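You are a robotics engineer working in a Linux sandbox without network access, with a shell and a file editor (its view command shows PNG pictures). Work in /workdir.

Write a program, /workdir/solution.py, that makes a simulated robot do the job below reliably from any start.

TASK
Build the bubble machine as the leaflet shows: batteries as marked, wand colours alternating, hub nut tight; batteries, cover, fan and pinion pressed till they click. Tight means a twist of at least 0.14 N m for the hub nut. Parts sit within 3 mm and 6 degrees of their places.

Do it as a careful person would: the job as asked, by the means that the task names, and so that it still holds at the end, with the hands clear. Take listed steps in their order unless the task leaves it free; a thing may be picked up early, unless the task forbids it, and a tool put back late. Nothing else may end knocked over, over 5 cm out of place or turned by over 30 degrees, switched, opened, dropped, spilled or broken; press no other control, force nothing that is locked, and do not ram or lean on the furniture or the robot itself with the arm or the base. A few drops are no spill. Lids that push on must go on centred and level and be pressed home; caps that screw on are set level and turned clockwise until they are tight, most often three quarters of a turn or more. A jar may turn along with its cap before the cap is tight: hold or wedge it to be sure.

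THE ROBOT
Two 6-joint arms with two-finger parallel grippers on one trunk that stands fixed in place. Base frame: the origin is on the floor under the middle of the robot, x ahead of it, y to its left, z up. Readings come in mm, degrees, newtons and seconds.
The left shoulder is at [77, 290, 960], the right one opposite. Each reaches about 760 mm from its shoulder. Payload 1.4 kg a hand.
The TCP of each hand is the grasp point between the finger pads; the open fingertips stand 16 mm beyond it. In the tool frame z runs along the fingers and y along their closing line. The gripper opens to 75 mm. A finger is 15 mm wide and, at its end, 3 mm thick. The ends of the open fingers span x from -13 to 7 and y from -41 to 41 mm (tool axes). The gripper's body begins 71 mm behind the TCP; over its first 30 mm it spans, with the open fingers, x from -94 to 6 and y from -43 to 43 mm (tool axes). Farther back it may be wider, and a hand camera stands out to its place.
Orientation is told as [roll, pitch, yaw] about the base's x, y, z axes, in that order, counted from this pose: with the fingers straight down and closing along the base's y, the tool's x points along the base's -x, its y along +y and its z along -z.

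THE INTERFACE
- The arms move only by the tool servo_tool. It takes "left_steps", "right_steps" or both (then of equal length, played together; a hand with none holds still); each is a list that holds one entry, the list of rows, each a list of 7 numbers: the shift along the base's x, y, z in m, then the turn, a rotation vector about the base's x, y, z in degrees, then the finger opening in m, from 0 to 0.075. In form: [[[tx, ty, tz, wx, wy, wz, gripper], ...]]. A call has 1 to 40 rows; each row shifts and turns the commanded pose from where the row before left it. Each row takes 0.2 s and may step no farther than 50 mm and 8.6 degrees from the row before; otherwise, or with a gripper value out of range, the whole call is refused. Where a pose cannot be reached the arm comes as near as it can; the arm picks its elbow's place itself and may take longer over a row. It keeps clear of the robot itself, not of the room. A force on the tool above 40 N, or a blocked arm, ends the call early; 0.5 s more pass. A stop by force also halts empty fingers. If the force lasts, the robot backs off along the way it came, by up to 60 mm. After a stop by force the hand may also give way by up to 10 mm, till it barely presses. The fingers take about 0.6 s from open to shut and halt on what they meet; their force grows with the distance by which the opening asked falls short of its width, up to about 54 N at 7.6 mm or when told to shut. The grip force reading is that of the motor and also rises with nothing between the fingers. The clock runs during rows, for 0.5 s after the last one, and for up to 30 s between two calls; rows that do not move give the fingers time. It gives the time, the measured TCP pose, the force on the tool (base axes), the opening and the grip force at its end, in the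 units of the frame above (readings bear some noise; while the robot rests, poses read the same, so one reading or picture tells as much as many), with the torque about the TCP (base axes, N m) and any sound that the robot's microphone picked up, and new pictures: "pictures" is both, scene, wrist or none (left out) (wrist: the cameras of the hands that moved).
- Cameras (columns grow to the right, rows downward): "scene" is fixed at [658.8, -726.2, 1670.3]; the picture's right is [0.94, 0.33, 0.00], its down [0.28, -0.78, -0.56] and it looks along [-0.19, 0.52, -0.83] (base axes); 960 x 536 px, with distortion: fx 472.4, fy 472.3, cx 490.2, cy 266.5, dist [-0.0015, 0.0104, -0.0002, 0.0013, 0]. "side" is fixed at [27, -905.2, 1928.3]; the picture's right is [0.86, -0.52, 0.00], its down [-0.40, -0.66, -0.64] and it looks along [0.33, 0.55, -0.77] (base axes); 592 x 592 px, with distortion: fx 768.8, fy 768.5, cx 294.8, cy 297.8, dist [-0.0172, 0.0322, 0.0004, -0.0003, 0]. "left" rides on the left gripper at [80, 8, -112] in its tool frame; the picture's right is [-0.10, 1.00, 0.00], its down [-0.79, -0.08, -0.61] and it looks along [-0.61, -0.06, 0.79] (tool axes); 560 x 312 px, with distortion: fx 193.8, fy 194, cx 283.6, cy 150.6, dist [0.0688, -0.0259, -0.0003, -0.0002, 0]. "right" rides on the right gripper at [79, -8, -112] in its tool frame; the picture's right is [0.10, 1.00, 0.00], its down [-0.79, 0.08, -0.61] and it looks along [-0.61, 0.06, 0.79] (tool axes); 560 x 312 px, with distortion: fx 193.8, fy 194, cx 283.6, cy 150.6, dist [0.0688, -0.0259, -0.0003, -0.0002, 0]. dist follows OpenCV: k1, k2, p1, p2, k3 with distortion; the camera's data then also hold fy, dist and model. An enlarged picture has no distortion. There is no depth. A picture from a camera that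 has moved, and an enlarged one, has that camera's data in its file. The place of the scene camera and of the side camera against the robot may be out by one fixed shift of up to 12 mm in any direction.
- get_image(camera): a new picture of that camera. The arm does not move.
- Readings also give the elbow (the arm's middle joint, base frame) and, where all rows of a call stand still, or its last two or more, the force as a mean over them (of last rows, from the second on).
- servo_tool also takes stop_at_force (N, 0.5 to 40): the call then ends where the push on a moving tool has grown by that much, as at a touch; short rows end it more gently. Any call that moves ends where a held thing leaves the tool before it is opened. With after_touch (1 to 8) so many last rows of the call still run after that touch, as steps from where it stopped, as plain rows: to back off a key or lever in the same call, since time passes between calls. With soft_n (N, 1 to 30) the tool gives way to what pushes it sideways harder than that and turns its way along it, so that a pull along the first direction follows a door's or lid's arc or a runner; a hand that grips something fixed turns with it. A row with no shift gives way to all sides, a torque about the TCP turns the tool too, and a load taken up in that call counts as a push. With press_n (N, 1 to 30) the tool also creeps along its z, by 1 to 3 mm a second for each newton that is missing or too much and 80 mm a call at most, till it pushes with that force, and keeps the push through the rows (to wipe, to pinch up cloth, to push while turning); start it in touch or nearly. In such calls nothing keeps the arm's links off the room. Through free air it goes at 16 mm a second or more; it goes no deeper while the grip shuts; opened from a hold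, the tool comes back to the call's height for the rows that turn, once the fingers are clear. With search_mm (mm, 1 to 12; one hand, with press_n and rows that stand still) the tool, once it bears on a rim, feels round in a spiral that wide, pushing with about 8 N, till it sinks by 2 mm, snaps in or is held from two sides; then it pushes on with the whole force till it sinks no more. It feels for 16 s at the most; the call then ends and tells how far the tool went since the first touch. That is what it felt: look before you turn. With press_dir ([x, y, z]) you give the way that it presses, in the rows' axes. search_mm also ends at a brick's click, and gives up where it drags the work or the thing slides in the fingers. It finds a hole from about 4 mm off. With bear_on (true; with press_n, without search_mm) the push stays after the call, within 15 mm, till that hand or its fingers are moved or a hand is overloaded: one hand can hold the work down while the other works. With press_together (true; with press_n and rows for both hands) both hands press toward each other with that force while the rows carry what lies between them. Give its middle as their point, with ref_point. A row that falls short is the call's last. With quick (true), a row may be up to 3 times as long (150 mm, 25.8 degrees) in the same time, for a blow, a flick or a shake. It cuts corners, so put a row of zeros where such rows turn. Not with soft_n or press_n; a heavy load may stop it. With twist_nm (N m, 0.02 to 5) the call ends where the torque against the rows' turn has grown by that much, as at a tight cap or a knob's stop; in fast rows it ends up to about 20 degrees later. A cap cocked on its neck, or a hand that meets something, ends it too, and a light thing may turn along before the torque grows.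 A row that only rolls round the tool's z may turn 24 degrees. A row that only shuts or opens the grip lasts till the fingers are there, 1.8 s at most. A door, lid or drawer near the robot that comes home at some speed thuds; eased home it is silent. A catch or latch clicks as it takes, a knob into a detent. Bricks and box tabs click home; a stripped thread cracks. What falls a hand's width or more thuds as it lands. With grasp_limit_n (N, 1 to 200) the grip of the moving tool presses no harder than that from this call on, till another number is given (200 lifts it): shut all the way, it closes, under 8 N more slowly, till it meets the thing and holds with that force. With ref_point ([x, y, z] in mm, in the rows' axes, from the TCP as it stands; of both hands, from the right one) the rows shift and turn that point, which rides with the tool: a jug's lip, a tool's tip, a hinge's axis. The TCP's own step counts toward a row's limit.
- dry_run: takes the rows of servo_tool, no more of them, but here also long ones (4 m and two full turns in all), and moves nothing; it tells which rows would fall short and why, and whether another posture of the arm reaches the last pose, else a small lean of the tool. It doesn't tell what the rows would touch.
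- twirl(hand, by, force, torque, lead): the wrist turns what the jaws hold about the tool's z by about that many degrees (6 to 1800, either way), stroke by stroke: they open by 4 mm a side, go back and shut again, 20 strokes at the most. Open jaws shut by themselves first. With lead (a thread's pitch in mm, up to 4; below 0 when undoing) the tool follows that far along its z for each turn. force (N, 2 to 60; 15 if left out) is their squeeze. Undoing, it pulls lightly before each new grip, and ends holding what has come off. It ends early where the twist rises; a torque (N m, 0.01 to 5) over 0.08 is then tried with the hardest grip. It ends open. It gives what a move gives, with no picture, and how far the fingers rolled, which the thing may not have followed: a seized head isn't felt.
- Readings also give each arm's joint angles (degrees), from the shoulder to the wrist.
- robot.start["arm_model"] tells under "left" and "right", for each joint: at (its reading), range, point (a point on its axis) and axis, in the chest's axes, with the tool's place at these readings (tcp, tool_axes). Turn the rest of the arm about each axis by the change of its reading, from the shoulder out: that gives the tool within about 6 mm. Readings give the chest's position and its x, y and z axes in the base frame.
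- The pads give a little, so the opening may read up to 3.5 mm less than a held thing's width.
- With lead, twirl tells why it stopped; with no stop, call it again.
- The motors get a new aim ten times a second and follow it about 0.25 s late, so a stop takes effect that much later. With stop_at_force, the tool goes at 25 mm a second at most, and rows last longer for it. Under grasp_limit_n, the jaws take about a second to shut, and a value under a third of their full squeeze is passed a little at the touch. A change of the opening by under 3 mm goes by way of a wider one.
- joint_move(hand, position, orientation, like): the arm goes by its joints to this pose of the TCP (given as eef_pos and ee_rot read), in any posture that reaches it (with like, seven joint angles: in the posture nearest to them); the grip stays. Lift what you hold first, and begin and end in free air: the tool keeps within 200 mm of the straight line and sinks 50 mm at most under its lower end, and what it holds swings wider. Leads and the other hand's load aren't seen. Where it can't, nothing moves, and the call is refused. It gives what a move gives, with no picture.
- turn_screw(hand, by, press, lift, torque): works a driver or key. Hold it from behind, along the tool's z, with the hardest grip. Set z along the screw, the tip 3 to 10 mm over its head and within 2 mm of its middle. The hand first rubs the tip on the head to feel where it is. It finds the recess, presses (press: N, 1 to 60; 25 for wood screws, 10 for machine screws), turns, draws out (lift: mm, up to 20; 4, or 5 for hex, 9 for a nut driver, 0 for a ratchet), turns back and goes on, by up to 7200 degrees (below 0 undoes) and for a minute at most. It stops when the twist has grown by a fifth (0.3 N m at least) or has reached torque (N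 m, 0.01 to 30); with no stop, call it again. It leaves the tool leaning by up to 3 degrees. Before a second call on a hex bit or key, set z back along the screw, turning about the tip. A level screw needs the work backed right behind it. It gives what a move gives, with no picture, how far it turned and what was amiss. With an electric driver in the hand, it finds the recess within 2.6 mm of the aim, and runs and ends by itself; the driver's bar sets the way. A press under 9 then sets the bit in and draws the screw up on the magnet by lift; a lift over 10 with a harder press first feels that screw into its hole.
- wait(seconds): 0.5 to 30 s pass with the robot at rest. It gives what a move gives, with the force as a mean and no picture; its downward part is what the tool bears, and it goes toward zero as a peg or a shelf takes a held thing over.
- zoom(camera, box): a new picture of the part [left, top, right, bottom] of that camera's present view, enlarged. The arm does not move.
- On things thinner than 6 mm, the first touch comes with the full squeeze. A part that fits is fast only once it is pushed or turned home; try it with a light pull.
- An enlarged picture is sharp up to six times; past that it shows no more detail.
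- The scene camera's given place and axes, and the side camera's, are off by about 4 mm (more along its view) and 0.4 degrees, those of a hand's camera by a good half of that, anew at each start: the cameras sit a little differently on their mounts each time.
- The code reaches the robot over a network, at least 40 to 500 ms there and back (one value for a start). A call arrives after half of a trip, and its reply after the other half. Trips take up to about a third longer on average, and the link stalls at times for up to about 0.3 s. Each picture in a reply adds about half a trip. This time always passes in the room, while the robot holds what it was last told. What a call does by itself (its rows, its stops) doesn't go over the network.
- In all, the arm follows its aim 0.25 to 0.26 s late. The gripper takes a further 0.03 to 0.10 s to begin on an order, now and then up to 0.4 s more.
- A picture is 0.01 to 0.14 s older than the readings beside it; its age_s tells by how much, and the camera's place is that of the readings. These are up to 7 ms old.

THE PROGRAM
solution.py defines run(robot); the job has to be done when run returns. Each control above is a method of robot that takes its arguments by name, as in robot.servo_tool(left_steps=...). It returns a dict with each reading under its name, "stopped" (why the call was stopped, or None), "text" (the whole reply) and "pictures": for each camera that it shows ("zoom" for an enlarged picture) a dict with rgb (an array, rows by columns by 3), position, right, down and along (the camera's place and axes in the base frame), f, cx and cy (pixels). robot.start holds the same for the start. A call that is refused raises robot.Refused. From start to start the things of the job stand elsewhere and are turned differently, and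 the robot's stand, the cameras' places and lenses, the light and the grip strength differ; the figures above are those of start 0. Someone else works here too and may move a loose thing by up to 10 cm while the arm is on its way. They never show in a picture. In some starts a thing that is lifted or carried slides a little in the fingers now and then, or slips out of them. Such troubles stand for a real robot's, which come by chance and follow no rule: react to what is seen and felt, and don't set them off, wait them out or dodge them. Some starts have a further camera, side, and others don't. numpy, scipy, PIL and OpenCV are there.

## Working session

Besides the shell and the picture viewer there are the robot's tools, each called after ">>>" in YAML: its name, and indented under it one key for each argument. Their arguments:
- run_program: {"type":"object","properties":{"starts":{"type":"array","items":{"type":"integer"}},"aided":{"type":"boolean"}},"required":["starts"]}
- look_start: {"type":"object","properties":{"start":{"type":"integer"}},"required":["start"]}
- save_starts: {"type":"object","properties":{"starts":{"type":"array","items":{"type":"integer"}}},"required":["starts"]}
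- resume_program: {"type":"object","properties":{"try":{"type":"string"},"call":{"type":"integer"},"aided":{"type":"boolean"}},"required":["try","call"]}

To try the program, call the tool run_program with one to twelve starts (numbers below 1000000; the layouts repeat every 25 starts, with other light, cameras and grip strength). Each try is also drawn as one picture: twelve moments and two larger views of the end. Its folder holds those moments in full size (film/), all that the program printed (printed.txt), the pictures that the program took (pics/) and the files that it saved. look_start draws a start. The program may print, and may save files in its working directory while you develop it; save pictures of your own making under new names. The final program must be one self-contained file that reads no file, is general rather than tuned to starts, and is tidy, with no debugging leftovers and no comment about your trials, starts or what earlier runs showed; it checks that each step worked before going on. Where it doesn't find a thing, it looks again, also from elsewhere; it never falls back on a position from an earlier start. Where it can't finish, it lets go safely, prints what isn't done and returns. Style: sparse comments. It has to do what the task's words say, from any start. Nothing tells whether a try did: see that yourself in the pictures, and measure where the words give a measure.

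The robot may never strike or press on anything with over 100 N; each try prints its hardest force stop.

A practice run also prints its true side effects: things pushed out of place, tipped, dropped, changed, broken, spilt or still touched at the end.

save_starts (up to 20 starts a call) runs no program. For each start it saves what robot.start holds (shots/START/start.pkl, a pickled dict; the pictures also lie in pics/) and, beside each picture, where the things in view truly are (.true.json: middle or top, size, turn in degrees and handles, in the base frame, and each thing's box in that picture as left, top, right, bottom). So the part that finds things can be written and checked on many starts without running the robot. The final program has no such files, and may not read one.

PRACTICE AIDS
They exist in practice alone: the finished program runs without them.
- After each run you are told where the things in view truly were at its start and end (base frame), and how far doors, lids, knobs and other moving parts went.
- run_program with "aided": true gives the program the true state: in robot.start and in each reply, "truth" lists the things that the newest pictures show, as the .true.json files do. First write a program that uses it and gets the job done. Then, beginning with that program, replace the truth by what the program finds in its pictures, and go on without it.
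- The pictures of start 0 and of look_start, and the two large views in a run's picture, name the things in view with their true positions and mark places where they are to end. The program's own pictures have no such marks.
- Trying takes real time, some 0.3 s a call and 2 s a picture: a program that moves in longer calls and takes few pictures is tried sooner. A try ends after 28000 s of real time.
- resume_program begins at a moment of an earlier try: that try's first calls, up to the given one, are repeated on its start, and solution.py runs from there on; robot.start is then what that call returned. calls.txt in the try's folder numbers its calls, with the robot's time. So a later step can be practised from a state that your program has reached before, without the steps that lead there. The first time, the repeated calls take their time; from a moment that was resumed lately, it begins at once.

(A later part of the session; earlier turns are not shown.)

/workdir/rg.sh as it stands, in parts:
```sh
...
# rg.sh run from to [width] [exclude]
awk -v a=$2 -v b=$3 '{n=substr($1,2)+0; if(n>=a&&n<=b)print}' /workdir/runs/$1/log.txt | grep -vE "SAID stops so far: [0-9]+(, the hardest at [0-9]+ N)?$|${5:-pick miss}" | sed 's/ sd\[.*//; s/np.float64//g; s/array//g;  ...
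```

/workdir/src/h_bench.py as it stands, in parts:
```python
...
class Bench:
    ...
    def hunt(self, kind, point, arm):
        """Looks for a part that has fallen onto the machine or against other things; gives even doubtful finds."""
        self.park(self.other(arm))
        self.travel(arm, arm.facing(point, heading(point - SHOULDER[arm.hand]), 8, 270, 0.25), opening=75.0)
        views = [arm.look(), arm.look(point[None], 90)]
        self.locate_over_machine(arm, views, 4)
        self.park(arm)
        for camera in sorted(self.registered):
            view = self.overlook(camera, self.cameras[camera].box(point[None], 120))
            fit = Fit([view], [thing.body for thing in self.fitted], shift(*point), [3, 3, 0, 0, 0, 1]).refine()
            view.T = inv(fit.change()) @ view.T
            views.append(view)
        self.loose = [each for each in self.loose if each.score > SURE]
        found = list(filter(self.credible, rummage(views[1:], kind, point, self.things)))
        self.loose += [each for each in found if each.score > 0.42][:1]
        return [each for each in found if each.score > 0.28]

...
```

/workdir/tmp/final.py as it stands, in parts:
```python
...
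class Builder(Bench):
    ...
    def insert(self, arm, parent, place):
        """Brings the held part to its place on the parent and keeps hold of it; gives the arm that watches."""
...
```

```bash
cd /workdir && grep "rummage\|PLAN\|DRAG\|SETBACK\|pulled\|gripped\|RESULT\|touch" runs/035_start112/log.txt | sed 's/ sd\[.*//; s/np.float64//g; s/array//g' | cut -c1-135 | head -60
```

```text
[264 484s] rummage [((0.25), ([555., -54., 780.]), ([0.3, 0.4, 0.9])), ((0.15), ([562., -76., 797.]), ([-1. ,  0.1,  0.1])), ((0.1), ([
[270 508s] rummage [((0.34), ([ 506., -155.,  771.]), ([ 0.1, -0.8, -0.6])), ((0.21), ([555., -59., 777.]), ([ 0.4, -0. ,  0.9]))]
[276 533s] rummage [((0.5), ([ 753., -119.,  756.]), ([0., 1., 0.])), ((0.26), ([848., -53., 754.]), ([ 0.8,  0.5, -0.3])), ((0.23), ([
[276 533s] PLAN gear motor []
[276 533s] DRAG gear motor [ 18.83  81.69  47.1  -16.23  -2.2   59.55] [-104.12  -28.11    3.58   -3.91   14.48    0.  ] [ -7.85 -17.1 
[282 562s] touch [ 0.06  0.86 -1.72  0.41 -0.08  0.27] [1.43 0.41 2.68]
[283 568s] pulled [ -9.23  -0.79 -15.83  -0.09   2.41   0.34] [1.5  0.03 0.59]
[346 641s] rummage [((0.26), ([ 801., -169.,  760.]), ([ 1. , -0.1,  0.2])), ((0.2), ([836., -63., 757.]), ([ 0.9, -0. , -0.4])), ((0.1
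[352 667s] rummage [((0.35), ([ 501., -142.,  779.]), ([-0.7,  0.7,  0.3])), ((0.25), ([555., -54., 780.]), ([0.3, 0.4, 0.9])), ((0.18)
[358 694s] rummage [((0.34), ([ 506., -155.,  772.]), ([ 0.1, -0.8, -0.6])), ((0.22), ([556., -59., 777.]), ([ 0.4, -0. ,  0.9])), ((0.
[364 722s] rummage [((0.26), ([849., -53., 754.]), ([ 0.8,  0.5, -0.3])), ((0.17), ([814.,   6., 752.]), ([ 0.2, -0.9, -0.4])), ((0.13)
[370 748s] rummage [((0.27), ([795., -28., 755.]), ([ 0.1, -1. , -0.1])), ((0.26), ([794.,  33., 756.]), ([ 1. , -0.2,  0.1])), ((0.25)
[376 774s] rummage [((0.13), ([ 771., -243.,  764.]), ([ 0.6, -0.3,  0.8]))]
[382 798s] rummage [((0.29), ([566., 277., 767.]), ([ 1. , -0. , -0.2])), ((0.12), ([610., 299., 765.]), ([ 0.6,  0.5, -0.7])), ((0.1),
[415 872s] PLAN gear motor [('right', (24.0), (23.2), ([ 15.,  73.,  41.,  31.,  -7., -14.]), ([-27.,  41.,  96.,  27.,   0.,  -6.])), 
[428 897s] gripped 23.10 24.00 [-1.49 -0.75 -0.19]
[439 913s] PLAN gear motor [('right', 28, (24.6), ([-47.,  62.,  75.,  53.,  34., -74.]), ([14., 62., 65., 34., 54., 64.]))]
[451 933s] gripped 26.70 28 [-0.86  1.38  1.1 ]
[571 1061s] SETBACK it does not go in
[582 1084s] PLAN gear motor [('right', 28, (11.7), ([ 43.,  38., 105.,  11.,   4.,   1.]), ([24., 60., 58., 38., 12., 19.]))]
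[585 1090s] SETBACK something has been moved
[590 1105s] PLAN gear motor [('left', 28, (26.1), ([-54.,  61.,  74.,  56.,  27., -69.]), ([-24.,  71.,  50.,  24., -54., -47.]))]
[601 1127s] gripped 26.70 28 [-0.43  0.7   0.22]
[625 1160s] RESULT gear motor [-0.53 -0.11 -0.09 -0.16 -0.19 -0.19] #111 score 0.48 n410 d[-0.53 -0.11 -0.   -0.   -0.   -0.19]
```

```bash
cd /workdir && sed -i 's/each.score > 0.28\]/each.score > 0.3]/' src/h_bench.py && cp -r src tmp/src_bak10 && python mkfinal.py && cp tmp/final.py solution.py && python -c "import solution" && awk 'length>120' solution.py | wc -l; grep -n "log(\|checkpoint\|open(\|pickle\|#D\|print(" solution.py | grep -v "np.log"; head -22 solution.py; python -m pyflakes solution.py 2>&1 | head -5; python - <<'E'
import ast,builtins,symtable,sys
sys.path.insert(0,'/workdir'); import solution
def walk(t):
    for s in t.get_symbols():
        if s.is_global() and s.is_referenced() and not hasattr(solution,s.get_name()) and not hasattr(builtins,s.get_name()): print('undefined',s.get_name(),t.get_name())
    for c in t.get_children(): walk(c)
walk(symtable.symtable(open('/workdir/solution.py').read(),'s','exec'))
E
```

```text
2229 lines; over 130: []
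suspicious: []
0
2225:        print("The bubble machine is built.")
2227:        print(f"Not done: {job} and all that follows ({why}).")
"""Builds the bubble machine. Lengths are in mm, angles in degrees, poses are 4x4 matrices."""
import collections
import contextlib
import itertools

import cv2
import numpy as np
from scipy.spatial.transform import Rotation

TABLE = 740.0
HANDS = ("left", "right")
UP = np.array([0.0, 0.0, 1.0])
norm = np.linalg.norm


# ---------------------------------------------------------------- geometry

def turn(axis, angle):
    a = np.radians(np.asarray(angle, float))
    i, j = (axis + 1) % 3, (axis + 2) % 3
    T = np.zeros(a.shape + (4, 4))
    T[..., axis, axis] = T[..., 3, 3] = 1
python3.13: No module named pyflakes
undefined grip top
undefined x top
undefined k top
```

>>> run_program:
  starts: [124,125,126,127,128,129,130,131,132,133,134,135]

```text
start 124: the program ran to its end; ended at 1663 s after 1093 calls; force stops 0; side effects: none; picture: runs/036_start124/film.png
truly, at the start (base frame, mm): fan motor middle [326.0, 40.0, 757.0], turned -66.0 degrees; gear motor middle [438.0, 324.0, 758.0], turned 111.0 degrees; fan duct middle [323.0, 135.0, 765.0], turned -123.0 degrees; small gear middle [342.0, 339.0, 749.0], turned -11.0 degrees; large gear middle [545.0, 270.0, 753.0], turned 164.0 degrees; wick holder middle [590.0, 15.0, 755.0], turned -145.0 degrees; foam wick middle [523.0, -333.0, 763.0], turned -95.0 degrees; wand hub middle [634.0, -406.0, 745.0], turned -121.0 degrees; yellow bubble wand middle [284.0, -77.0, 748.0], turned -157.0 degrees; pink bubble wand middle [292.0, -273.0, 748.0], turned 116.0 degrees; yellow bubble wand middle [494.0, -181.0, 748.0], turned 148.0 degrees; pink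 bubble wand middle [313.0, -148.0, 748.0], turned 176.0 degrees; yellow bubble wand middle [623.0, -240.0, 748.0], turned 133.0 degrees; pink bubble wand middle [408.0, -277.0, 748.0], turned 143.0 degrees; battery middle [315.0, 226.0, 747.0], turned -109.0 degrees; battery middle [456.0, 244.0, 747.0], turned -74.0 degrees
truly, at the end (base frame, mm): fan motor middle [460.0, -92.0, 776.0], turned -97.0 degrees; gear motor middle [509.0, -5.0, 777.0], turned 41.0 degrees; fan duct middle [461.0, -92.0, 784.0], turned -153.0 degrees; small gear middle [503.0, -30.0, 794.0], turned -51.0 degrees; large gear middle [460.0, -30.0, 798.0], turned 123.0 degrees; wick holder middle [460.0, 32.0, 774.0], turned -145.0 degrees; foam wick middle [461.0, 33.0, 786.0], turned -56.0 degrees; wand hub middle [460.0, -30.0, 816.0], turned -37.0 degrees; yellow bubble wand middle [502.0, -12.0, 822.0], turned 23.0 degrees; pink bubble wand middle [497.0, -58.0, 822.0], turned -37.0 degrees; yellow bubble wand middle [455.0, -76.0, 822.0], turned -97.0 degrees; pink bubble wand middle [466.0, 15.0, 822.0], turned 83.0 degrees; yellow bubble wand middle [424.0, -3.0, 822.0], turned 143.0 degrees; pink bubble wand middle [418.0, -48.0, 822.0], turned -156.0 degrees; battery middle [447.0, 98.0, 768.0], turned -90.0 degrees; battery middle [473.0, 98.0, 768.0], turned -90.0 degrees
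The bubble machine is built.

start 125: the program ran to its end; ended at 1724 s after 1025 calls; force stops 0; side effects: none; picture: runs/036_start125/film.png
truly, at the start (base frame, mm): fan motor middle [539.0, 308.0, 757.0], turned 25.0 degrees; gear motor middle [400.0, 407.0, 758.0], turned -33.0 degrees; fan duct middle [698.0, 410.0, 765.0], turned 31.0 degrees; small gear middle [353.0, 260.0, 749.0], turned -116.0 degrees; large gear middle [658.0, 140.0, 753.0], turned 170.0 degrees; wick holder middle [657.0, -325.0, 755.0], turned -137.0 degrees; foam wick middle [632.0, -85.0, 763.0], turned -8.0 degrees; wand hub middle [534.0, -542.0, 745.0], turned 106.0 degrees; yellow bubble wand middle [352.0, -217.0, 748.0], turned 166.0 degrees; pink bubble wand middle [464.0, -426.0, 748.0], turned -90.0 degrees; yellow bubble wand middle [546.0, -245.0, 748.0], turned 48.0 degrees; pink bubble wand middle [373.0, -486.0, 748.0], turned -25.0 degrees; yellow bubble wand middle [454.0, -323.0, 748.0], turned 82.0 degrees; pink bubble wand middle [710.0, -434.0, 748.0], turned -80.0 degrees; battery middle [455.0, 203.0, 747.0], turned -90.0 degrees; battery middle [373.0, 176.0, 747.0], turned -111.0 degrees
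truly, at the end (base frame, mm): fan motor middle [510.0, -142.0, 776.0], turned -4.0 degrees; gear motor middle [559.0, -55.0, 777.0], turned -103.0 degrees; fan duct middle [510.0, -142.0, 784.0], turned 1.0 degrees; small gear middle [553.0, -80.0, 794.0], turned -116.0 degrees; large gear middle [510.0, -81.0, 798.0], turned 150.0 degrees; wick holder middle [510.0, -18.0, 774.0], turned -128.0 degrees; foam wick middle [511.0, -18.0, 786.0], turned -8.0 degrees; wand hub middle [510.0, -80.0, 816.0], turned 147.0 degrees; yellow bubble wand middle [508.0, -126.0, 822.0], turned -92.0 degrees; pink bubble wand middle [549.0, -105.0, 822.0], turned -33.0 degrees; yellow bubble wand middle [551.0, -59.0, 822.0], turned 27.0 degrees; pink bubble wand middle [513.0, -34.0, 822.0], turned 87.0 degrees; yellow bubble wand middle [472.0, -55.0, 822.0], turned 147.0 degrees; pink bubble wand middle [470.0, -101.0, 822.0], turned -152.0 degrees; battery middle [523.0, 48.0, 768.0], turned -90.0 degrees; battery middle [497.0, 47.0, 768.0], turned -89.0 degrees
The bubble machine is built.

start 126: the program ran to its end; ended at 1945 s after 1069 calls; force stops 0; side effects: none; picture: runs/036_start126/film.png
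truly, at the start (base frame, mm): fan motor middle [298.0, 331.0, 757.0], turned 10.0 degrees; gear motor middle [424.0, 315.0, 758.0], turned -177.0 degrees; fan duct middle [609.0, -92.0, 765.0], turned 150.0 degrees; small gear middle [326.0, -14.0, 749.0], turned -179.0 degrees; large gear middle [435.0, 175.0, 753.0], turned -155.0 degrees; wick holder middle [581.0, -178.0, 755.0], turned -112.0 degrees; foam wick middle [677.0, -209.0, 763.0], turned 121.0 degrees; wand hub middle [665.0, -394.0, 745.0], turned 113.0 degrees; yellow bubble wand middle [341.0, -375.0, 748.0], turned 4.0 degrees; pink bubble wand middle [469.0, -488.0, 748.0], turned 90.0 degrees; yellow bubble wand middle [390.0, -603.0, 748.0], turned -171.0 degrees; pink bubble wand middle [554.0, -310.0, 748.0], turned -29.0 degrees; yellow bubble wand middle [276.0, 52.0, 748.0], turned 117.0 degrees; pink bubble wand middle [466.0, -268.0, 748.0], turned -21.0 degrees; battery middle [357.0, 92.0, 747.0], turned -97.0 degrees; battery middle [366.0, 169.0, 747.0], turned -116.0 degrees
truly, at the end (base frame, mm): fan motor middle [460.0, -141.0, 776.0], turned -89.0 degrees; gear motor middle [509.0, -55.0, 777.0], turned 116.0 degrees; fan duct middle [460.0, -142.0, 784.0], turned 152.0 degrees; small gear middle [503.0, -80.0, 794.0], turned 152.0 degrees; large gear middle [460.0, -80.0, 798.0], turned -173.0 degrees; wick holder middle [461.0, -18.0, 774.0], turned -69.0 degrees; foam wick middle [461.0, -18.0, 786.0], turned 142.0 degrees; wand hub middle [460.0, -80.0, 816.0], turned 142.0 degrees; yellow bubble wand middle [496.0, -109.0, 822.0], turned -38.0 degrees; pink bubble wand middle [453.0, -126.0, 822.0], turned -99.0 degrees; yellow bubble wand middle [418.0, -97.0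, 822.0], turned -159.0 degrees; pink bubble wand middle [424.0, -52.0, 822.0], turned 143.0 degrees; yellow bubble wand middle [467.0, -35.0, 822.0], turned 82.0 degrees; pink bubble wand middle [503.0, -64.0, 822.0], turned 22.0 degrees; battery middle [473.0, 48.0, 768.0], turned -90.0 degrees; battery middle [447.0, 48.0, 768.0], turned -90.0 degrees
The bubble machine is built.

start 127: the program ran to its end; ended at 1917 s after 1154 calls; force stops 0; side effects: none; picture: runs/036_start127/film.png
truly, at the start (base frame, mm): fan motor middle [487.0, 139.0, 757.0], turned 117.0 degrees; gear motor middle [412.0, 371.0, 758.0], turned -110.0 degrees; fan duct middle [477.0, 216.0, 765.0], turned 5.0 degrees; small gear middle [721.0, 156.0, 749.0], turned -152.0 degrees; large gear middle [479.0, 344.0, 753.0], turned 85.0 degrees; wick holder middle [636.0, -208.0, 755.0], turned -76.0 degrees; foam wick middle [578.0, -277.0, 763.0], turned 146.0 degrees; wand hub middle [552.0, -386.0, 745.0], turned -92.0 degrees; yellow bubble wand middle [412.0, -252.0, 748.0], turned -9.0 degrees; pink bubble wand middle [422.0, -503.0, 748.0], turned -67.0 degrees; yellow bubble wand middle [538.0, -547.0, 748.0], turned 63.0 degrees; pink bubble wand middle [350.0, -498.0, 748.0], turned -61.0 degrees; yellow bubble wand middle [703.0, -7.0, 748.0], turned -176.0 degrees; pink bubble wand middle [389.0, -88.0, 748.0], turned 119.0 degrees; battery middle [410.0, 46.0, 747.0], turned -60.0 degrees; battery middle [364.0, 134.0, 747.0], turned -80.0 degrees
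truly, at the end (base frame, mm): fan motor middle [510.0, -142.0, 776.0], turned 91.0 degrees; gear motor middle [559.0, -54.0, 777.0], turned -167.0 degrees; fan duct middle [510.0, -142.0, 784.0], turned -21.0 degrees; small gear middle [553.0, -80.0, 794.0], turned 154.0 degrees; large gear middle [510.0, -80.0, 798.0], turned 41.0 degrees; wick holder middle [510.0, -17.0, 774.0], turned -72.0 degrees; foam wick middle [511.0, -17.0, 786.0], turned 172.0 degrees; wand hub middle [510.0, -80.0, 816.0], turned -89.0 degrees; yellow bubble wand middle [550.0, -103.0, 822.0], turned -29.0 degrees; pink bubble wand middle [470.0, -58.0, 822.0], turned 151.0 degrees; yellow bubble wand middle [509.0, -34.0, 822.0], turned 91.0 degrees; pink bubble wand middle [549.0, -56.0, 822.0], turned 31.0 degrees; yellow bubble wand middle [471.0, -104.0, 822.0], turned -149.0 degrees; pink bubble wand middle [510.0, -126.0, 822.0], turned -89.0 degrees; battery middle [523.0, 48.0, 768.0], turned -90.0 degrees; battery middle [497.0, 48.0, 768.0], turned -90.0 degrees
The bubble machine is built.

start 128: the program ran to its end; ended at 1709 s after 1100 calls; force stops 0; side effects: none; picture: runs/036_start128/film.png
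truly, at the start (base frame, mm): fan motor middle [379.0, 228.0, 757.0], turned -91.0 degrees; gear motor middle [452.0, 185.0, 758.0], turned 51.0 degrees; fan duct middle [371.0, 471.0, 765.0], turned -138.0 degrees; small gear middle [486.0, 298.0, 749.0], turned 106.0 degrees; large gear middle [609.0, 47.0, 753.0], turned -124.0 degrees; wick holder middle [363.0, -293.0, 755.0], turned -37.0 degrees; foam wick middle [357.0, -435.0, 763.0], turned -52.0 degrees; wand hub middle [458.0, -360.0, 745.0], turned 8.0 degrees; yellow bubble wand middle [302.0, -103.0, 748.0], turned -142.0 degrees; pink bubble wand middle [411.0, -544.0, 748.0], turned 61.0 degrees; yellow bubble wand middle [319.0, -581.0, 748.0], turned -119.0 degrees; pink bubble wand middle [446.0, -466.0, 748.0], turned -154.0 degrees; yellow bubble wand middle [613.0, -417.0, 748.0], turned -180.0 degrees; pink bubble wand middle [628.0, -504.0, 748.0], turned -144.0 degrees; battery middle [362.0, 93.0, 747.0], turned -101.0 degrees; battery middle [332.0, 178.0, 747.0], turned -82.0 degrees
truly, at the end (base frame, mm): fan motor middle [460.0, -141.0, 776.0], turned -132.0 degrees; gear motor middle [510.0, -54.0, 777.0], turned 1.0 degrees; fan duct middle [460.0, -142.0, 784.0], turned 126.0 degrees; small gear middle [503.0, -79.0, 794.0], turned 35.0 degrees; large gear middle [460.0, -80.0, 798.0], turned -142.0 degrees; wick holder middle [460.0, -17.0, 774.0], turned 7.0 degrees; foam wick middle [460.0, -17.0, 786.0], turned 9.0 degrees; wand hub middle [460.0, -80.0, 816.0], turned 28.0 degrees; yellow bubble wand middle [420.0, -102.0, 822.0], turned -151.0 degrees; pink bubble wand middle [501.0, -58.0, 822.0], turned 29.0 degrees; yellow bubble wand middle [499.0, -104.0,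 822.0], turned -32.0 degrees; pink bubble wand middle [459.0, -126.0, 822.0], turned -92.0 degrees; yellow bubble wand middle [461.0, -34.0, 822.0], turned 90.0 degrees; pink bubble wand middle [421.0, -56.0, 822.0], turned 148.0 degrees; battery middle [447.0, 48.0, 768.0], turned -90.0 degrees; battery middle [473.0, 48.0, 768.0], turned -90.0 degrees
The bubble machine is built.

start 129: the program ran to its end; ended at 1681 s after 1097 calls; force stops 0; side effects: none; picture: runs/036_start129/film.png
truly, at the start (base frame, mm): fan motor middle [451.0, -7.0, 757.0], turned 13.0 degrees; gear motor middle [618.0, -240.0, 758.0], turned -118.0 degrees; fan duct middle [465.0, 283.0, 765.0], turned -96.0 degrees; small gear middle [338.0, 142.0, 749.0], turned 97.0 degrees; large gear middle [493.0, 203.0, 753.0], turned -74.0 degrees; wick holder middle [539.0, -465.0, 755.0], turned -4.0 degrees; foam wick middle [444.0, -377.0, 763.0], turned 148.0 degrees; wand hub middle [652.0, -579.0, 745.0], turned -61.0 degrees; yellow bubble wand middle [304.0, -213.0, 748.0], turned 62.0 degrees; pink bubble wand middle [540.0, -536.0, 748.0], turned -150.0 degrees; yellow bubble wand middle [304.0, -304.0, 748.0], turned 12.0 degrees; pink bubble wand middle [341.0, -647.0, 748.0], turned -64.0 degrees; yellow bubble wand middle [375.0, -541.0, 748.0], turned -90.0 degrees; pink bubble wand middle [346.0, -411.0, 748.0], turned 106.0 degrees; battery middle [325.0, 77.0, 747.0], turned -85.0 degrees; battery middle [347.0, -55.0, 747.0], turned -102.0 degrees
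truly, at the end (base frame, mm): fan motor middle [459.0, -293.0, 776.0], turned -27.0 degrees; gear motor middle [509.0, -205.0, 777.0], turned -89.0 degrees; fan duct middle [460.0, -293.0, 784.0], turned 164.0 degrees; small gear middle [502.0, -230.0, 794.0], turned 56.0 degrees; large gear middle [460.0, -231.0, 798.0], turned -114.0 degrees; wick holder middle [460.0, -169.0, 774.0], turned 56.0 degrees; foam wick middle [459.0, -169.0, 786.0], turned 178.0 degrees; wand hub middle [460.0, -231.0, 816.0], turned -41.0 degrees; yellow bubble wand middle [469.0, -186.0, 822.0], turned 79.0 degrees; pink bubble wand middle [425.0, -201.0, 822.0], turned 139.0 degrees; yellow bubble wand middle [417.0, -246.0, 822.0], turned -161.0 degrees; pink bubble wand middle [503.0, -216.0, 822.0], turned 19.0 degrees; yellow bubble wand middle [494.0, -261.0, 822.0], turned -41.0 degrees; pink bubble wand middle [451.0, -276.0, 822.0], turned -101.0 degrees; battery middle [447.0, -103.0, 768.0], turned -92.0 degrees; battery middle [473.0, -103.0, 769.0], turned -91.0 degrees
The bubble machine is built.

start 130: the program ran to its end; ended at 2337 s after 1371 calls; force stops 0; side effects: none; picture: runs/036_start130/film.png
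truly, at the start (base frame, mm): fan motor middle [413.0, 124.0, 757.0], turned 55.0 degrees; gear motor middle [639.0, -46.0, 758.0], turned 164.0 degrees; fan duct middle [500.0, 208.0, 765.0], turned 153.0 degrees; small gear middle [539.0, 105.0, 749.0], turned -121.0 degrees; large gear middle [634.0, 242.0, 753.0], turned -156.0 degrees; wick holder middle [632.0, -393.0, 755.0], turned 103.0 degrees; foam wick middle [650.0, -228.0, 763.0], turned 12.0 degrees; wand hub middle [775.0, -513.0, 745.0], turned -34.0 degrees; yellow bubble wand middle [366.0, -137.0, 748.0], turned -5.0 degrees; pink bubble wand middle [359.0, -358.0, 748.0], turned -166.0 degrees; yellow bubble wand middle [566.0, -579.0, 748.0], turned 67.0 degrees; pink bubble wand middle [346.0, -213.0, 748.0], turned -73.0 degrees; yellow bubble wand middle [502.0, -387.0, 748.0], turned 132.0 degrees; pink bubble wand middle [353.0, -538.0, 748.0], turned 136.0 degrees; battery middle [472.0, 61.0, 747.0], turned -115.0 degrees; battery middle [356.0, -26.0, 747.0], turned -54.0 degrees
truly, at the end (base frame, mm): fan motor middle [510.0, -242.0, 776.0], turned 29.0 degrees; gear motor middle [559.0, -155.0, 777.0], turned 74.0 degrees; fan duct middle [510.0, -242.0, 784.0], turned 113.0 degrees; small gear middle [553.0, -180.0, 794.0], turned -101.0 degrees; large gear middle [510.0, -180.0, 798.0], turned 166.0 degrees; wick holder middle [510.0, -118.0, 774.0], turned 122.0 degrees; foam wick middle [511.0, -118.0, 786.0], turned 2.0 degrees; wand hub middle [510.0, -180.0, 816.0], turned -7.0 degrees; yellow bubble wand middle [555.0, -185.0, 822.0], turned -7.0 degrees; pink bubble wand middle [537.0, -143.0, 822.0], turned 54.0 degrees; yellow bubble wand middle [492.0, -137.0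, 822.0], turned 111.0 degrees; pink bubble wand middle [464.0, -174.0, 822.0], turned 173.0 degrees; yellow bubble wand middle [482.0, -216.0, 822.0], turned -128.0 degrees; pink bubble wand middle [527.0, -222.0, 822.0], turned -67.0 degrees; battery middle [497.0, -52.0, 768.0], turned -89.0 degrees; battery middle [523.0, -52.0, 768.0], turned -89.0 degrees
The bubble machine is built.

start 131: the program ran to its end; ended at 1985 s after 1301 calls; force stops 0; side effects: none; picture: runs/036_start131/film.png
truly, at the start (base frame, mm): fan motor middle [535.0, 357.0, 757.0], turned 161.0 degrees; gear motor middle [591.0, 296.0, 758.0], turned 120.0 degrees; fan duct middle [484.0, 29.0, 765.0], turned -169.0 degrees; small gear middle [509.0, 279.0, 749.0], turned -9.0 degrees; large gear middle [682.0, 284.0, 753.0], turned -38.0 degrees; wick holder middle [556.0, -317.0, 755.0], turned 80.0 degrees; foam wick middle [469.0, -114.0, 763.0], turned 112.0 degrees; wand hub middle [715.0, -376.0, 745.0], turned -129.0 degrees; yellow bubble wand middle [449.0, -48.0, 748.0], turned -165.0 degrees; pink bubble wand middle [481.0, -364.0, 748.0], turned 109.0 degrees; yellow bubble wand middle [694.0, -551.0, 748.0], turned -110.0 degrees; pink bubble wand middle [603.0, -557.0, 748.0], turned -176.0 degrees; yellow bubble wand middle [523.0, -456.0, 748.0], turned 56.0 degrees; pink bubble wand middle [503.0, -227.0, 748.0], turned -79.0 degrees; battery middle [472.0, 126.0, 747.0], turned -81.0 degrees; battery middle [603.0, 220.0, 747.0], turned -65.0 degrees
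truly, at the end (base frame, mm): fan motor middle [580.0, -145.0, 776.0], turned 100.0 degrees; gear motor middle [638.0, -63.0, 777.0], turned 75.0 degrees; fan duct middle [580.0, -145.0, 784.0], turned 165.0 degrees; small gear middle [629.0, -88.0, 794.0], turned -26.0 degrees; large gear middle [586.0, -84.0, 798.0], turned -73.0 degrees; wick holder middle [592.0, -22.0, 774.0], turned 84.0 degrees; foam wick middle [592.0, -22.0, 786.0], turned 116.0 degrees; wand hub middle [586.0, -84.0, 816.0], turned -145.0 degrees; yellow bubble wand middle [549.0, -110.0, 822.0], turned -145.0 degrees; pink bubble wand middle [624.0, -57.0, 822.0], turned 36.0 degrees; yellow bubble wand middle [628.0, -103.0, 822.0], turned -24.0 degrees; pink bubble wand middle [545.0, -64.0, 822.0], turned 154.0 degrees; yellow bubble wand middle [582.0, -38.0, 822.0], turned 96.0 degrees; pink bubble wand middle [591.0, -129.0, 822.0], turned -85.0 degrees; battery middle [611.0, 42.0, 768.0], turned -95.0 degrees; battery middle [586.0, 45.0, 768.0], turned -95.0 degrees
The bubble machine is built.

start 132: the program ran to its end; ended at 1704 s after 1090 calls; force stops 0; side effects: none; picture: runs/036_start132/film.png
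truly, at the start (base frame, mm): fan motor middle [672.0, -46.0, 757.0], turned -69.0 degrees; gear motor middle [402.0, 332.0, 758.0], turned -95.0 degrees; fan duct middle [592.0, 310.0, 765.0], turned 133.0 degrees; small gear middle [442.0, 221.0, 749.0], turned 92.0 degrees; large gear middle [350.0, 265.0, 753.0], turned 161.0 degrees; wick holder middle [386.0, -437.0, 755.0], turned 179.0 degrees; foam wick middle [375.0, -257.0, 763.0], turned 32.0 degrees; wand hub middle [559.0, -339.0, 745.0], turned 70.0 degrees; yellow bubble wand middle [336.0, -585.0, 748.0], turned -120.0 degrees; pink bubble wand middle [381.0, -66.0, 748.0], turned -82.0 degrees; yellow bubble wand middle [372.0, -321.0, 748.0], turned 138.0 degrees; pink bubble wand middle [626.0, -458.0, 748.0], turned 66.0 degrees; yellow bubble wand middle [640.0, -204.0, 748.0], turned -138.0 degrees; pink bubble wand middle [475.0, -439.0, 748.0], turned 116.0 degrees; battery middle [463.0, 151.0, 747.0], turned -70.0 degrees; battery middle [349.0, 177.0, 747.0], turned -98.0 degrees
truly, at the end (base frame, mm): fan motor middle [510.0, -142.0, 776.0], turned -81.0 degrees; gear motor middle [559.0, -54.0, 777.0], turned 175.0 degrees; fan duct middle [509.0, -141.0, 784.0], turned 103.0 degrees; small gear middle [553.0, -80.0, 794.0], turned 41.0 degrees; large gear middle [510.0, -80.0, 798.0], turned 90.0 degrees; wick holder middle [510.0, -17.0, 774.0], turned -151.0 degrees; foam wick middle [511.0, -17.0, 786.0], turned 52.0 degrees; wand hub middle [510.0, -79.0, 816.0], turned 99.0 degrees; yellow bubble wand middle [553.0, -96.0, 822.0], turned -21.0 degrees; pink bubble wand middle [545.0, -51.0, 822.0], turned 39.0 degrees; yellow bubble wand middle [474.0, -108.0, 822.0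], turned -141.0 degrees; pink bubble wand middle [467.0, -62.0, 822.0], turned 159.0 degrees; yellow bubble wand middle [503.0, -34.0, 822.0], turned 97.0 degrees; pink bubble wand middle [517.0, -125.0, 822.0], turned -81.0 degrees; battery middle [523.0, 48.0, 768.0], turned -90.0 degrees; battery middle [497.0, 48.0, 768.0], turned -89.0 degrees
The bubble machine is built.

start 133: the program ran to its end; ended at 1794 s after 1052 calls; force stops 0; side effects: none; picture: runs/036_start133/film.png
truly, at the start (base frame, mm): fan motor middle [697.0, -16.0, 757.0], turned -84.0 degrees; gear motor middle [391.0, 52.0, 758.0], turned -33.0 degrees; fan duct middle [596.0, 196.0, 765.0], turned -67.0 degrees; small gear middle [347.0, 310.0, 749.0], turned -79.0 degrees; large gear middle [686.0, 48.0, 753.0], turned 100.0 degrees; wick holder middle [361.0, -144.0, 755.0], turned -150.0 degrees; foam wick middle [399.0, -346.0, 763.0], turned -103.0 degrees; wand hub middle [687.0, -136.0, 745.0], turned -35.0 degrees; yellow bubble wand middle [369.0, -415.0, 748.0], turned -57.0 degrees; pink bubble wand middle [572.0, -274.0, 748.0], turned -79.0 degrees; yellow bubble wand middle [668.0, -519.0, 748.0], turned 156.0 degrees; pink bubble wand middle [467.0, -395.0, 748.0], turned -69.0 degrees; yellow bubble wand middle [318.0, -244.0, 748.0], turned -45.0 degrees; pink bubble wand middle [448.0, -274.0, 748.0], turned 82.0 degrees; battery middle [496.0, 136.0, 747.0], turned -72.0 degrees; battery middle [405.0, 123.0, 747.0], turned -56.0 degrees
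truly, at the end (base frame, mm): fan motor middle [510.0, -142.0, 776.0], turned -84.0 degrees; gear motor middle [559.0, -55.0, 777.0], turned -34.0 degrees; fan duct middle [510.0, -142.0, 784.0], turned -76.0 degrees; small gear middle [552.0, -80.0, 794.0], turned 162.0 degrees; large gear middle [510.0, -80.0, 798.0], turned 89.0 degrees; wick holder middle [510.0, -18.0, 774.0], turned -130.0 degrees; foam wick middle [510.0, -17.0, 786.0], turned -63.0 degrees; wand hub middle [510.0, -80.0, 816.0], turned -91.0 degrees; yellow bubble wand middle [471.0, -56.0, 822.0], turned 149.0 degrees; pink bubble wand middle [511.0, -34.0, 822.0], turned 89.0 degrees; yellow bubble wand middle [550.0, -57.0, 822.0], turned 30.0 degrees; pink bubble wand middle [549.0, -104.0, 822.0], turned -31.0 degrees; yellow bubble wand middle [509.0, -126.0, 822.0], turned -92.0 degrees; pink bubble wand middle [470.0, -102.0, 822.0], turned -151.0 degrees; battery middle [497.0, 48.0, 768.0], turned -89.0 degrees; battery middle [523.0, 48.0, 768.0], turned -90.0 degrees
The bubble machine is built.

start 134: the program ran to its end; ended at 1739 s after 1077 calls; force stops 0; side effects: none; picture: runs/036_start134/film.png
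truly, at the start (base frame, mm): fan motor middle [279.0, -102.0, 757.0], turned -89.0 degrees; gear motor middle [558.0, 208.0, 758.0], turned -71.0 degrees; fan duct middle [621.0, 17.0, 765.0], turned -40.0 degrees; small gear middle [617.0, 166.0, 749.0], turned 9.0 degrees; large gear middle [488.0, 152.0, 753.0], turned -88.0 degrees; wick holder middle [559.0, -348.0, 755.0], turned -119.0 degrees; foam wick middle [415.0, -551.0, 763.0], turned -76.0 degrees; wand hub middle [749.0, -347.0, 745.0], turned -68.0 degrees; yellow bubble wand middle [317.0, -7.0, 748.0], turned -34.0 degrees; pink bubble wand middle [475.0, -325.0, 748.0], turned 159.0 degrees; yellow bubble wand middle [387.0, -402.0, 748.0], turned -160.0 degrees; pink bubble wand middle [563.0, -507.0, 748.0], turned 37.0 degrees; yellow bubble wand middle [768.0, -462.0, 748.0], turned -13.0 degrees; pink bubble wand middle [359.0, -623.0, 748.0], turned -101.0 degrees; battery middle [327.0, 164.0, 747.0], turned -93.0 degrees; battery middle [386.0, 133.0, 747.0], turned -93.0 degrees
truly, at the end (base frame, mm): fan motor middle [460.0, -192.0, 776.0], turned -151.0 degrees; gear motor middle [510.0, -104.0, 777.0], turned -123.0 degrees; fan duct middle [460.0, -192.0, 784.0], turned -40.0 degrees; small gear middle [503.0, -130.0, 794.0], turned -41.0 degrees; large gear middle [460.0, -130.0, 798.0], turned -118.0 degrees; wick holder middle [460.0, -68.0, 774.0], turned -107.0 degrees; foam wick middle [461.0, -67.0, 786.0], turned -15.0 degrees; wand hub middle [460.0, -130.0, 816.0], turned -92.0 degrees; yellow bubble wand middle [498.0, -155.0, 822.0], turned -32.0 degrees; pink bubble wand middle [458.0, -176.0, 822.0], turned -92.0 degrees; yellow bubble wand middle [419.0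, -151.0, 822.0], turned -151.0 degrees; pink bubble wand middle [421.0, -105.0, 822.0], turned 146.0 degrees; yellow bubble wand middle [462.0, -84.0, 822.0], turned 88.0 degrees; pink bubble wand middle [500.0, -108.0, 822.0], turned 28.0 degrees; battery middle [447.0, -2.0, 768.0], turned -89.0 degrees; battery middle [473.0, -2.0, 768.0], turned -89.0 degrees
The bubble machine is built.

start 135: the program ran to its end; ended at 1624 s after 1041 calls; force stops 0; side effects: none; picture: runs/036_start135/film.png
truly, at the start (base frame, mm): fan motor middle [304.0, -4.0, 757.0], turned -134.0 degrees; gear motor middle [507.0, 118.0, 758.0], turned 43.0 degrees; fan duct middle [583.0, 283.0, 765.0], turned -135.0 degrees; small gear middle [297.0, 252.0, 749.0], turned -176.0 degrees; large gear middle [625.0, 151.0, 753.0], turned -79.0 degrees; wick holder middle [632.0, -358.0, 755.0], turned 66.0 degrees; foam wick middle [295.0, -603.0, 763.0], turned 46.0 degrees; wand hub middle [674.0, -459.0, 745.0], turned 145.0 degrees; yellow bubble wand middle [332.0, -499.0, 748.0], turned 89.0 degrees; pink bubble wand middle [602.0, -249.0, 748.0], turned -1.0 degrees; yellow bubble wand middle [359.0, -251.0, 748.0], turned 85.0 degrees; pink bubble wand middle [637.0, -572.0, 748.0], turned -70.0 degrees; yellow bubble wand middle [296.0, -293.0, 748.0], turned -97.0 degrees; pink bubble wand middle [423.0, -372.0, 748.0], turned -120.0 degrees; battery middle [322.0, 122.0, 747.0], turned -95.0 degrees; battery middle [430.0, 120.0, 747.0], turned -54.0 degrees
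truly, at the end (base frame, mm): fan motor middle [460.0, -242.0, 776.0], turned 155.0 degrees; gear motor middle [509.0, -155.0, 777.0], turned -65.0 degrees; fan duct middle [460.0, -242.0, 784.0], turned 104.0 degrees; small gear middle [503.0, -180.0, 794.0], turned 134.0 degrees; large gear middle [460.0, -181.0, 798.0], turned -109.0 degrees; wick holder middle [459.0, -119.0, 774.0], turned 86.0 degrees; foam wick middle [459.0, -119.0, 786.0], turned 146.0 degrees; wand hub middle [460.0, -181.0, 816.0], turned 146.0 degrees; yellow bubble wand middle [419.0, -201.0, 822.0], turned -154.0 degrees; pink bubble wand middle [501.0, -161.0, 822.0], turned 26.0 degrees; yellow bubble wand middle [498.0, -206.0, 822.0], turned -34.0 degrees; pink bubble wand middle [421.0, -155.0, 822.0], turned 146.0 degrees; yellow bubble wand middle [463.0, -135.0, 822.0], turned 85.0 degrees; pink bubble wand middle [456.0, -226.0, 822.0], turned -94.0 degrees; battery middle [473.0, -52.0, 768.0], turned -90.0 degrees; battery middle [447.0, -52.0, 768.0], turned -90.0 degrees
The bubble machine is built.
```

```bash
cd /workdir && cmp solution.py tmp/final.py && echo same; ls runs | tail -15; ls runs/036_start130; head -20 runs/036_start130/calls.txt; for d in runs/036_start*; do echo "$d $(wc -l < $d/calls.txt) :: $(tr '\n' '|' < $d/printed.txt | cut -c1-400)"; done
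```

```text
same
034_start122
034_start123
035_start112
036_start124
036_start125
036_start126
036_start127
036_start128
036_start129
036_start130
036_start131
036_start132
036_start133
036_start134
036_start135
calls.txt
film
film.png
pics
printed.txt
solution.py
1 6.2 s servo_tool
2 12.5 s servo_tool
3 12.7 s get_image
4 13.2 s get_image
5 14.3 s zoom
6 15.0 s zoom
7 15.5 s zoom
8 17.8 s zoom
9 19.4 s zoom
10 21.1 s zoom
11 22.1 s zoom
12 22.9 s zoom
13 23.4 s zoom
14 23.8 s zoom
15 24.1 s zoom
16 24.7 s zoom
17 25.1 s zoom
18 31.1 s servo_tool
19 38.4 s servo_tool
20 38.5 s zoom
runs/036_start124 1093 :: The bubble machine is built.|
runs/036_start125 1025 :: The bubble machine is built.|
runs/036_start126 1069 :: The bubble machine is built.|
runs/036_start127 1154 :: The bubble machine is built.|
runs/036_start128 1100 :: The bubble machine is built.|
runs/036_start129 1097 :: The bubble machine is built.|
runs/036_start130 1371 :: The bubble machine is built.|
runs/036_start131 1301 :: The bubble machine is built.|
runs/036_start132 1090 :: The bubble machine is built.|
runs/036_start133 1052 :: The bubble machine is built.|
runs/036_start134 1077 :: The bubble machine is built.|
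runs/036_start135 1041 :: The bubble machine is built.|
```

View /workdir/runs/036_start130/film.png

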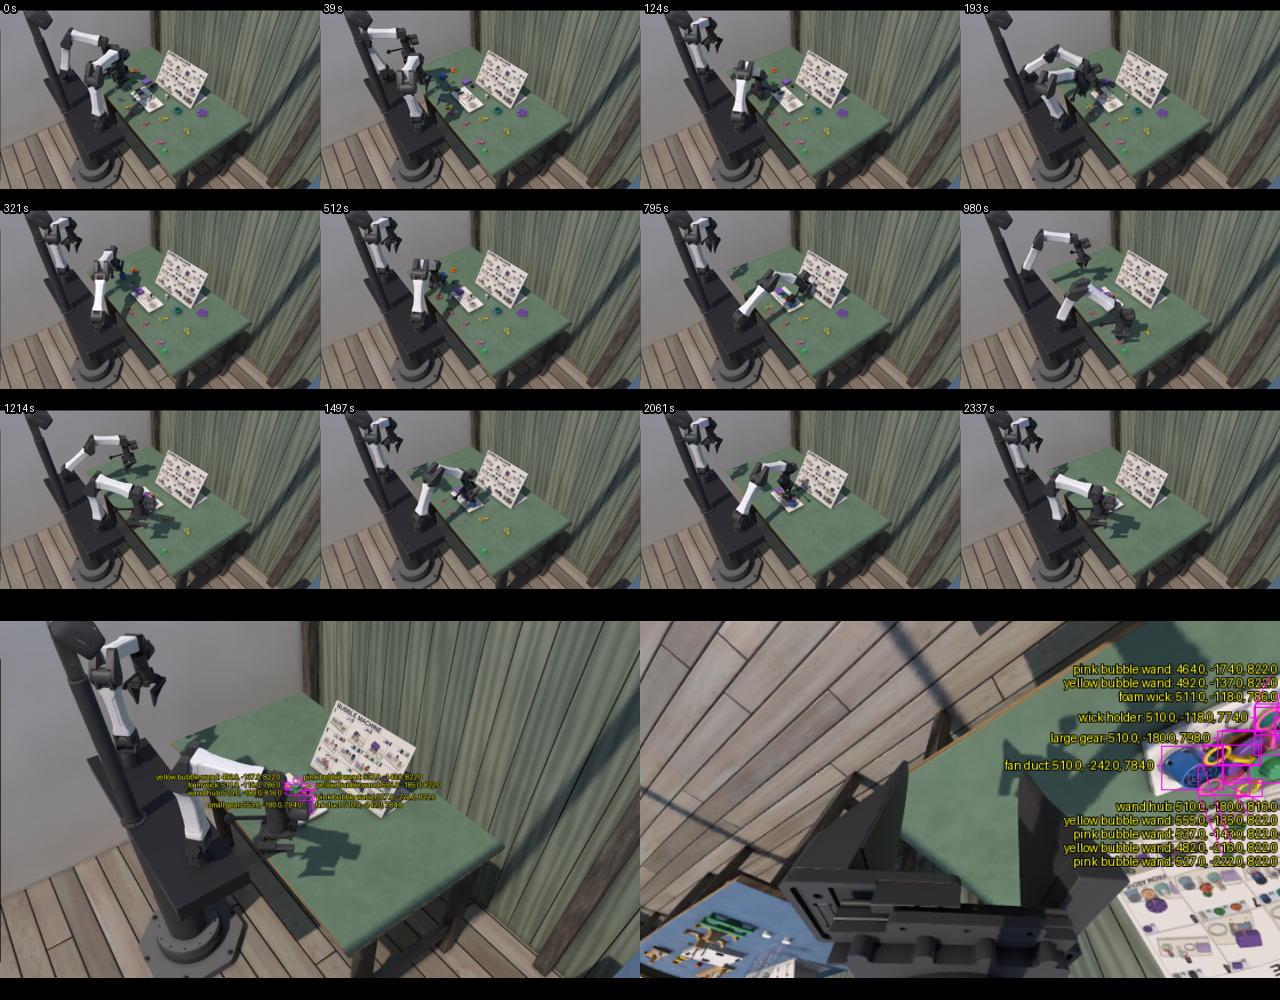

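View /workdir/runs/036_start131/film.png

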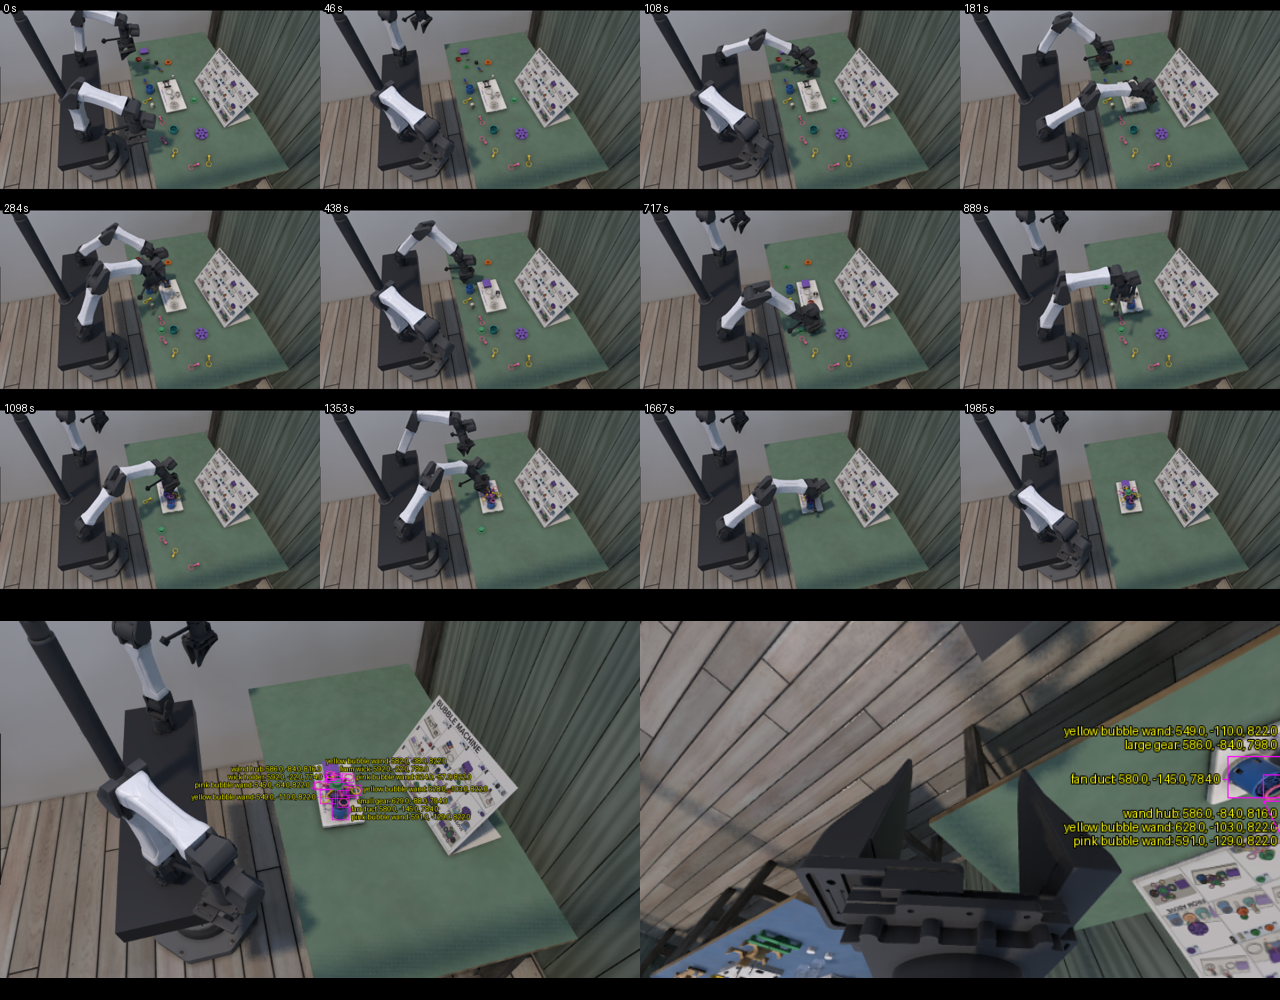

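```bash
cd /workdir && for s in 124 130 131; do echo == $s; awk '{print $4}' runs/036_start$s/calls.txt | sort | uniq -c; ls runs/036_start$s/pics | wc -l; ls runs/036_start$s/film; done; grep -n "print(" solution.py; grep -n "open(\|imwrite\|truth\|pickle" solution.py; grep -c "#" solution.py
```

```text
== 124
    108 get_image
    685 servo_tool
    300 zoom
824
00_0s.png
01_42s.png
02_93s.png
03_143s.png
04_240s.png
05_382s.png
06_588s.png
07_766s.png
08_946s.png
09_1105s.png
10_1365s.png
11_1663s.png
== 130
    149 get_image
    801 servo_tool
    421 zoom
1148
00_0s.png
01_39s.png
02_124s.png
03_193s.png
04_321s.png
05_512s.png
06_795s.png
07_980s.png
08_1214s.png
09_1497s.png
10_2061s.png
11_2337s.png
== 131
    125 get_image
    837 servo_tool
    339 zoom
936
00_0s.png
01_46s.png
02_108s.png
03_181s.png
04_284s.png
05_438s.png
06_717s.png
07_889s.png
08_1098s.png
09_1353s.png
10_1667s.png
11_1985s.png
2225:        print("The bubble machine is built.")
2227:        print(f"Not done: {job} and all that follows ({why}).")
24
```

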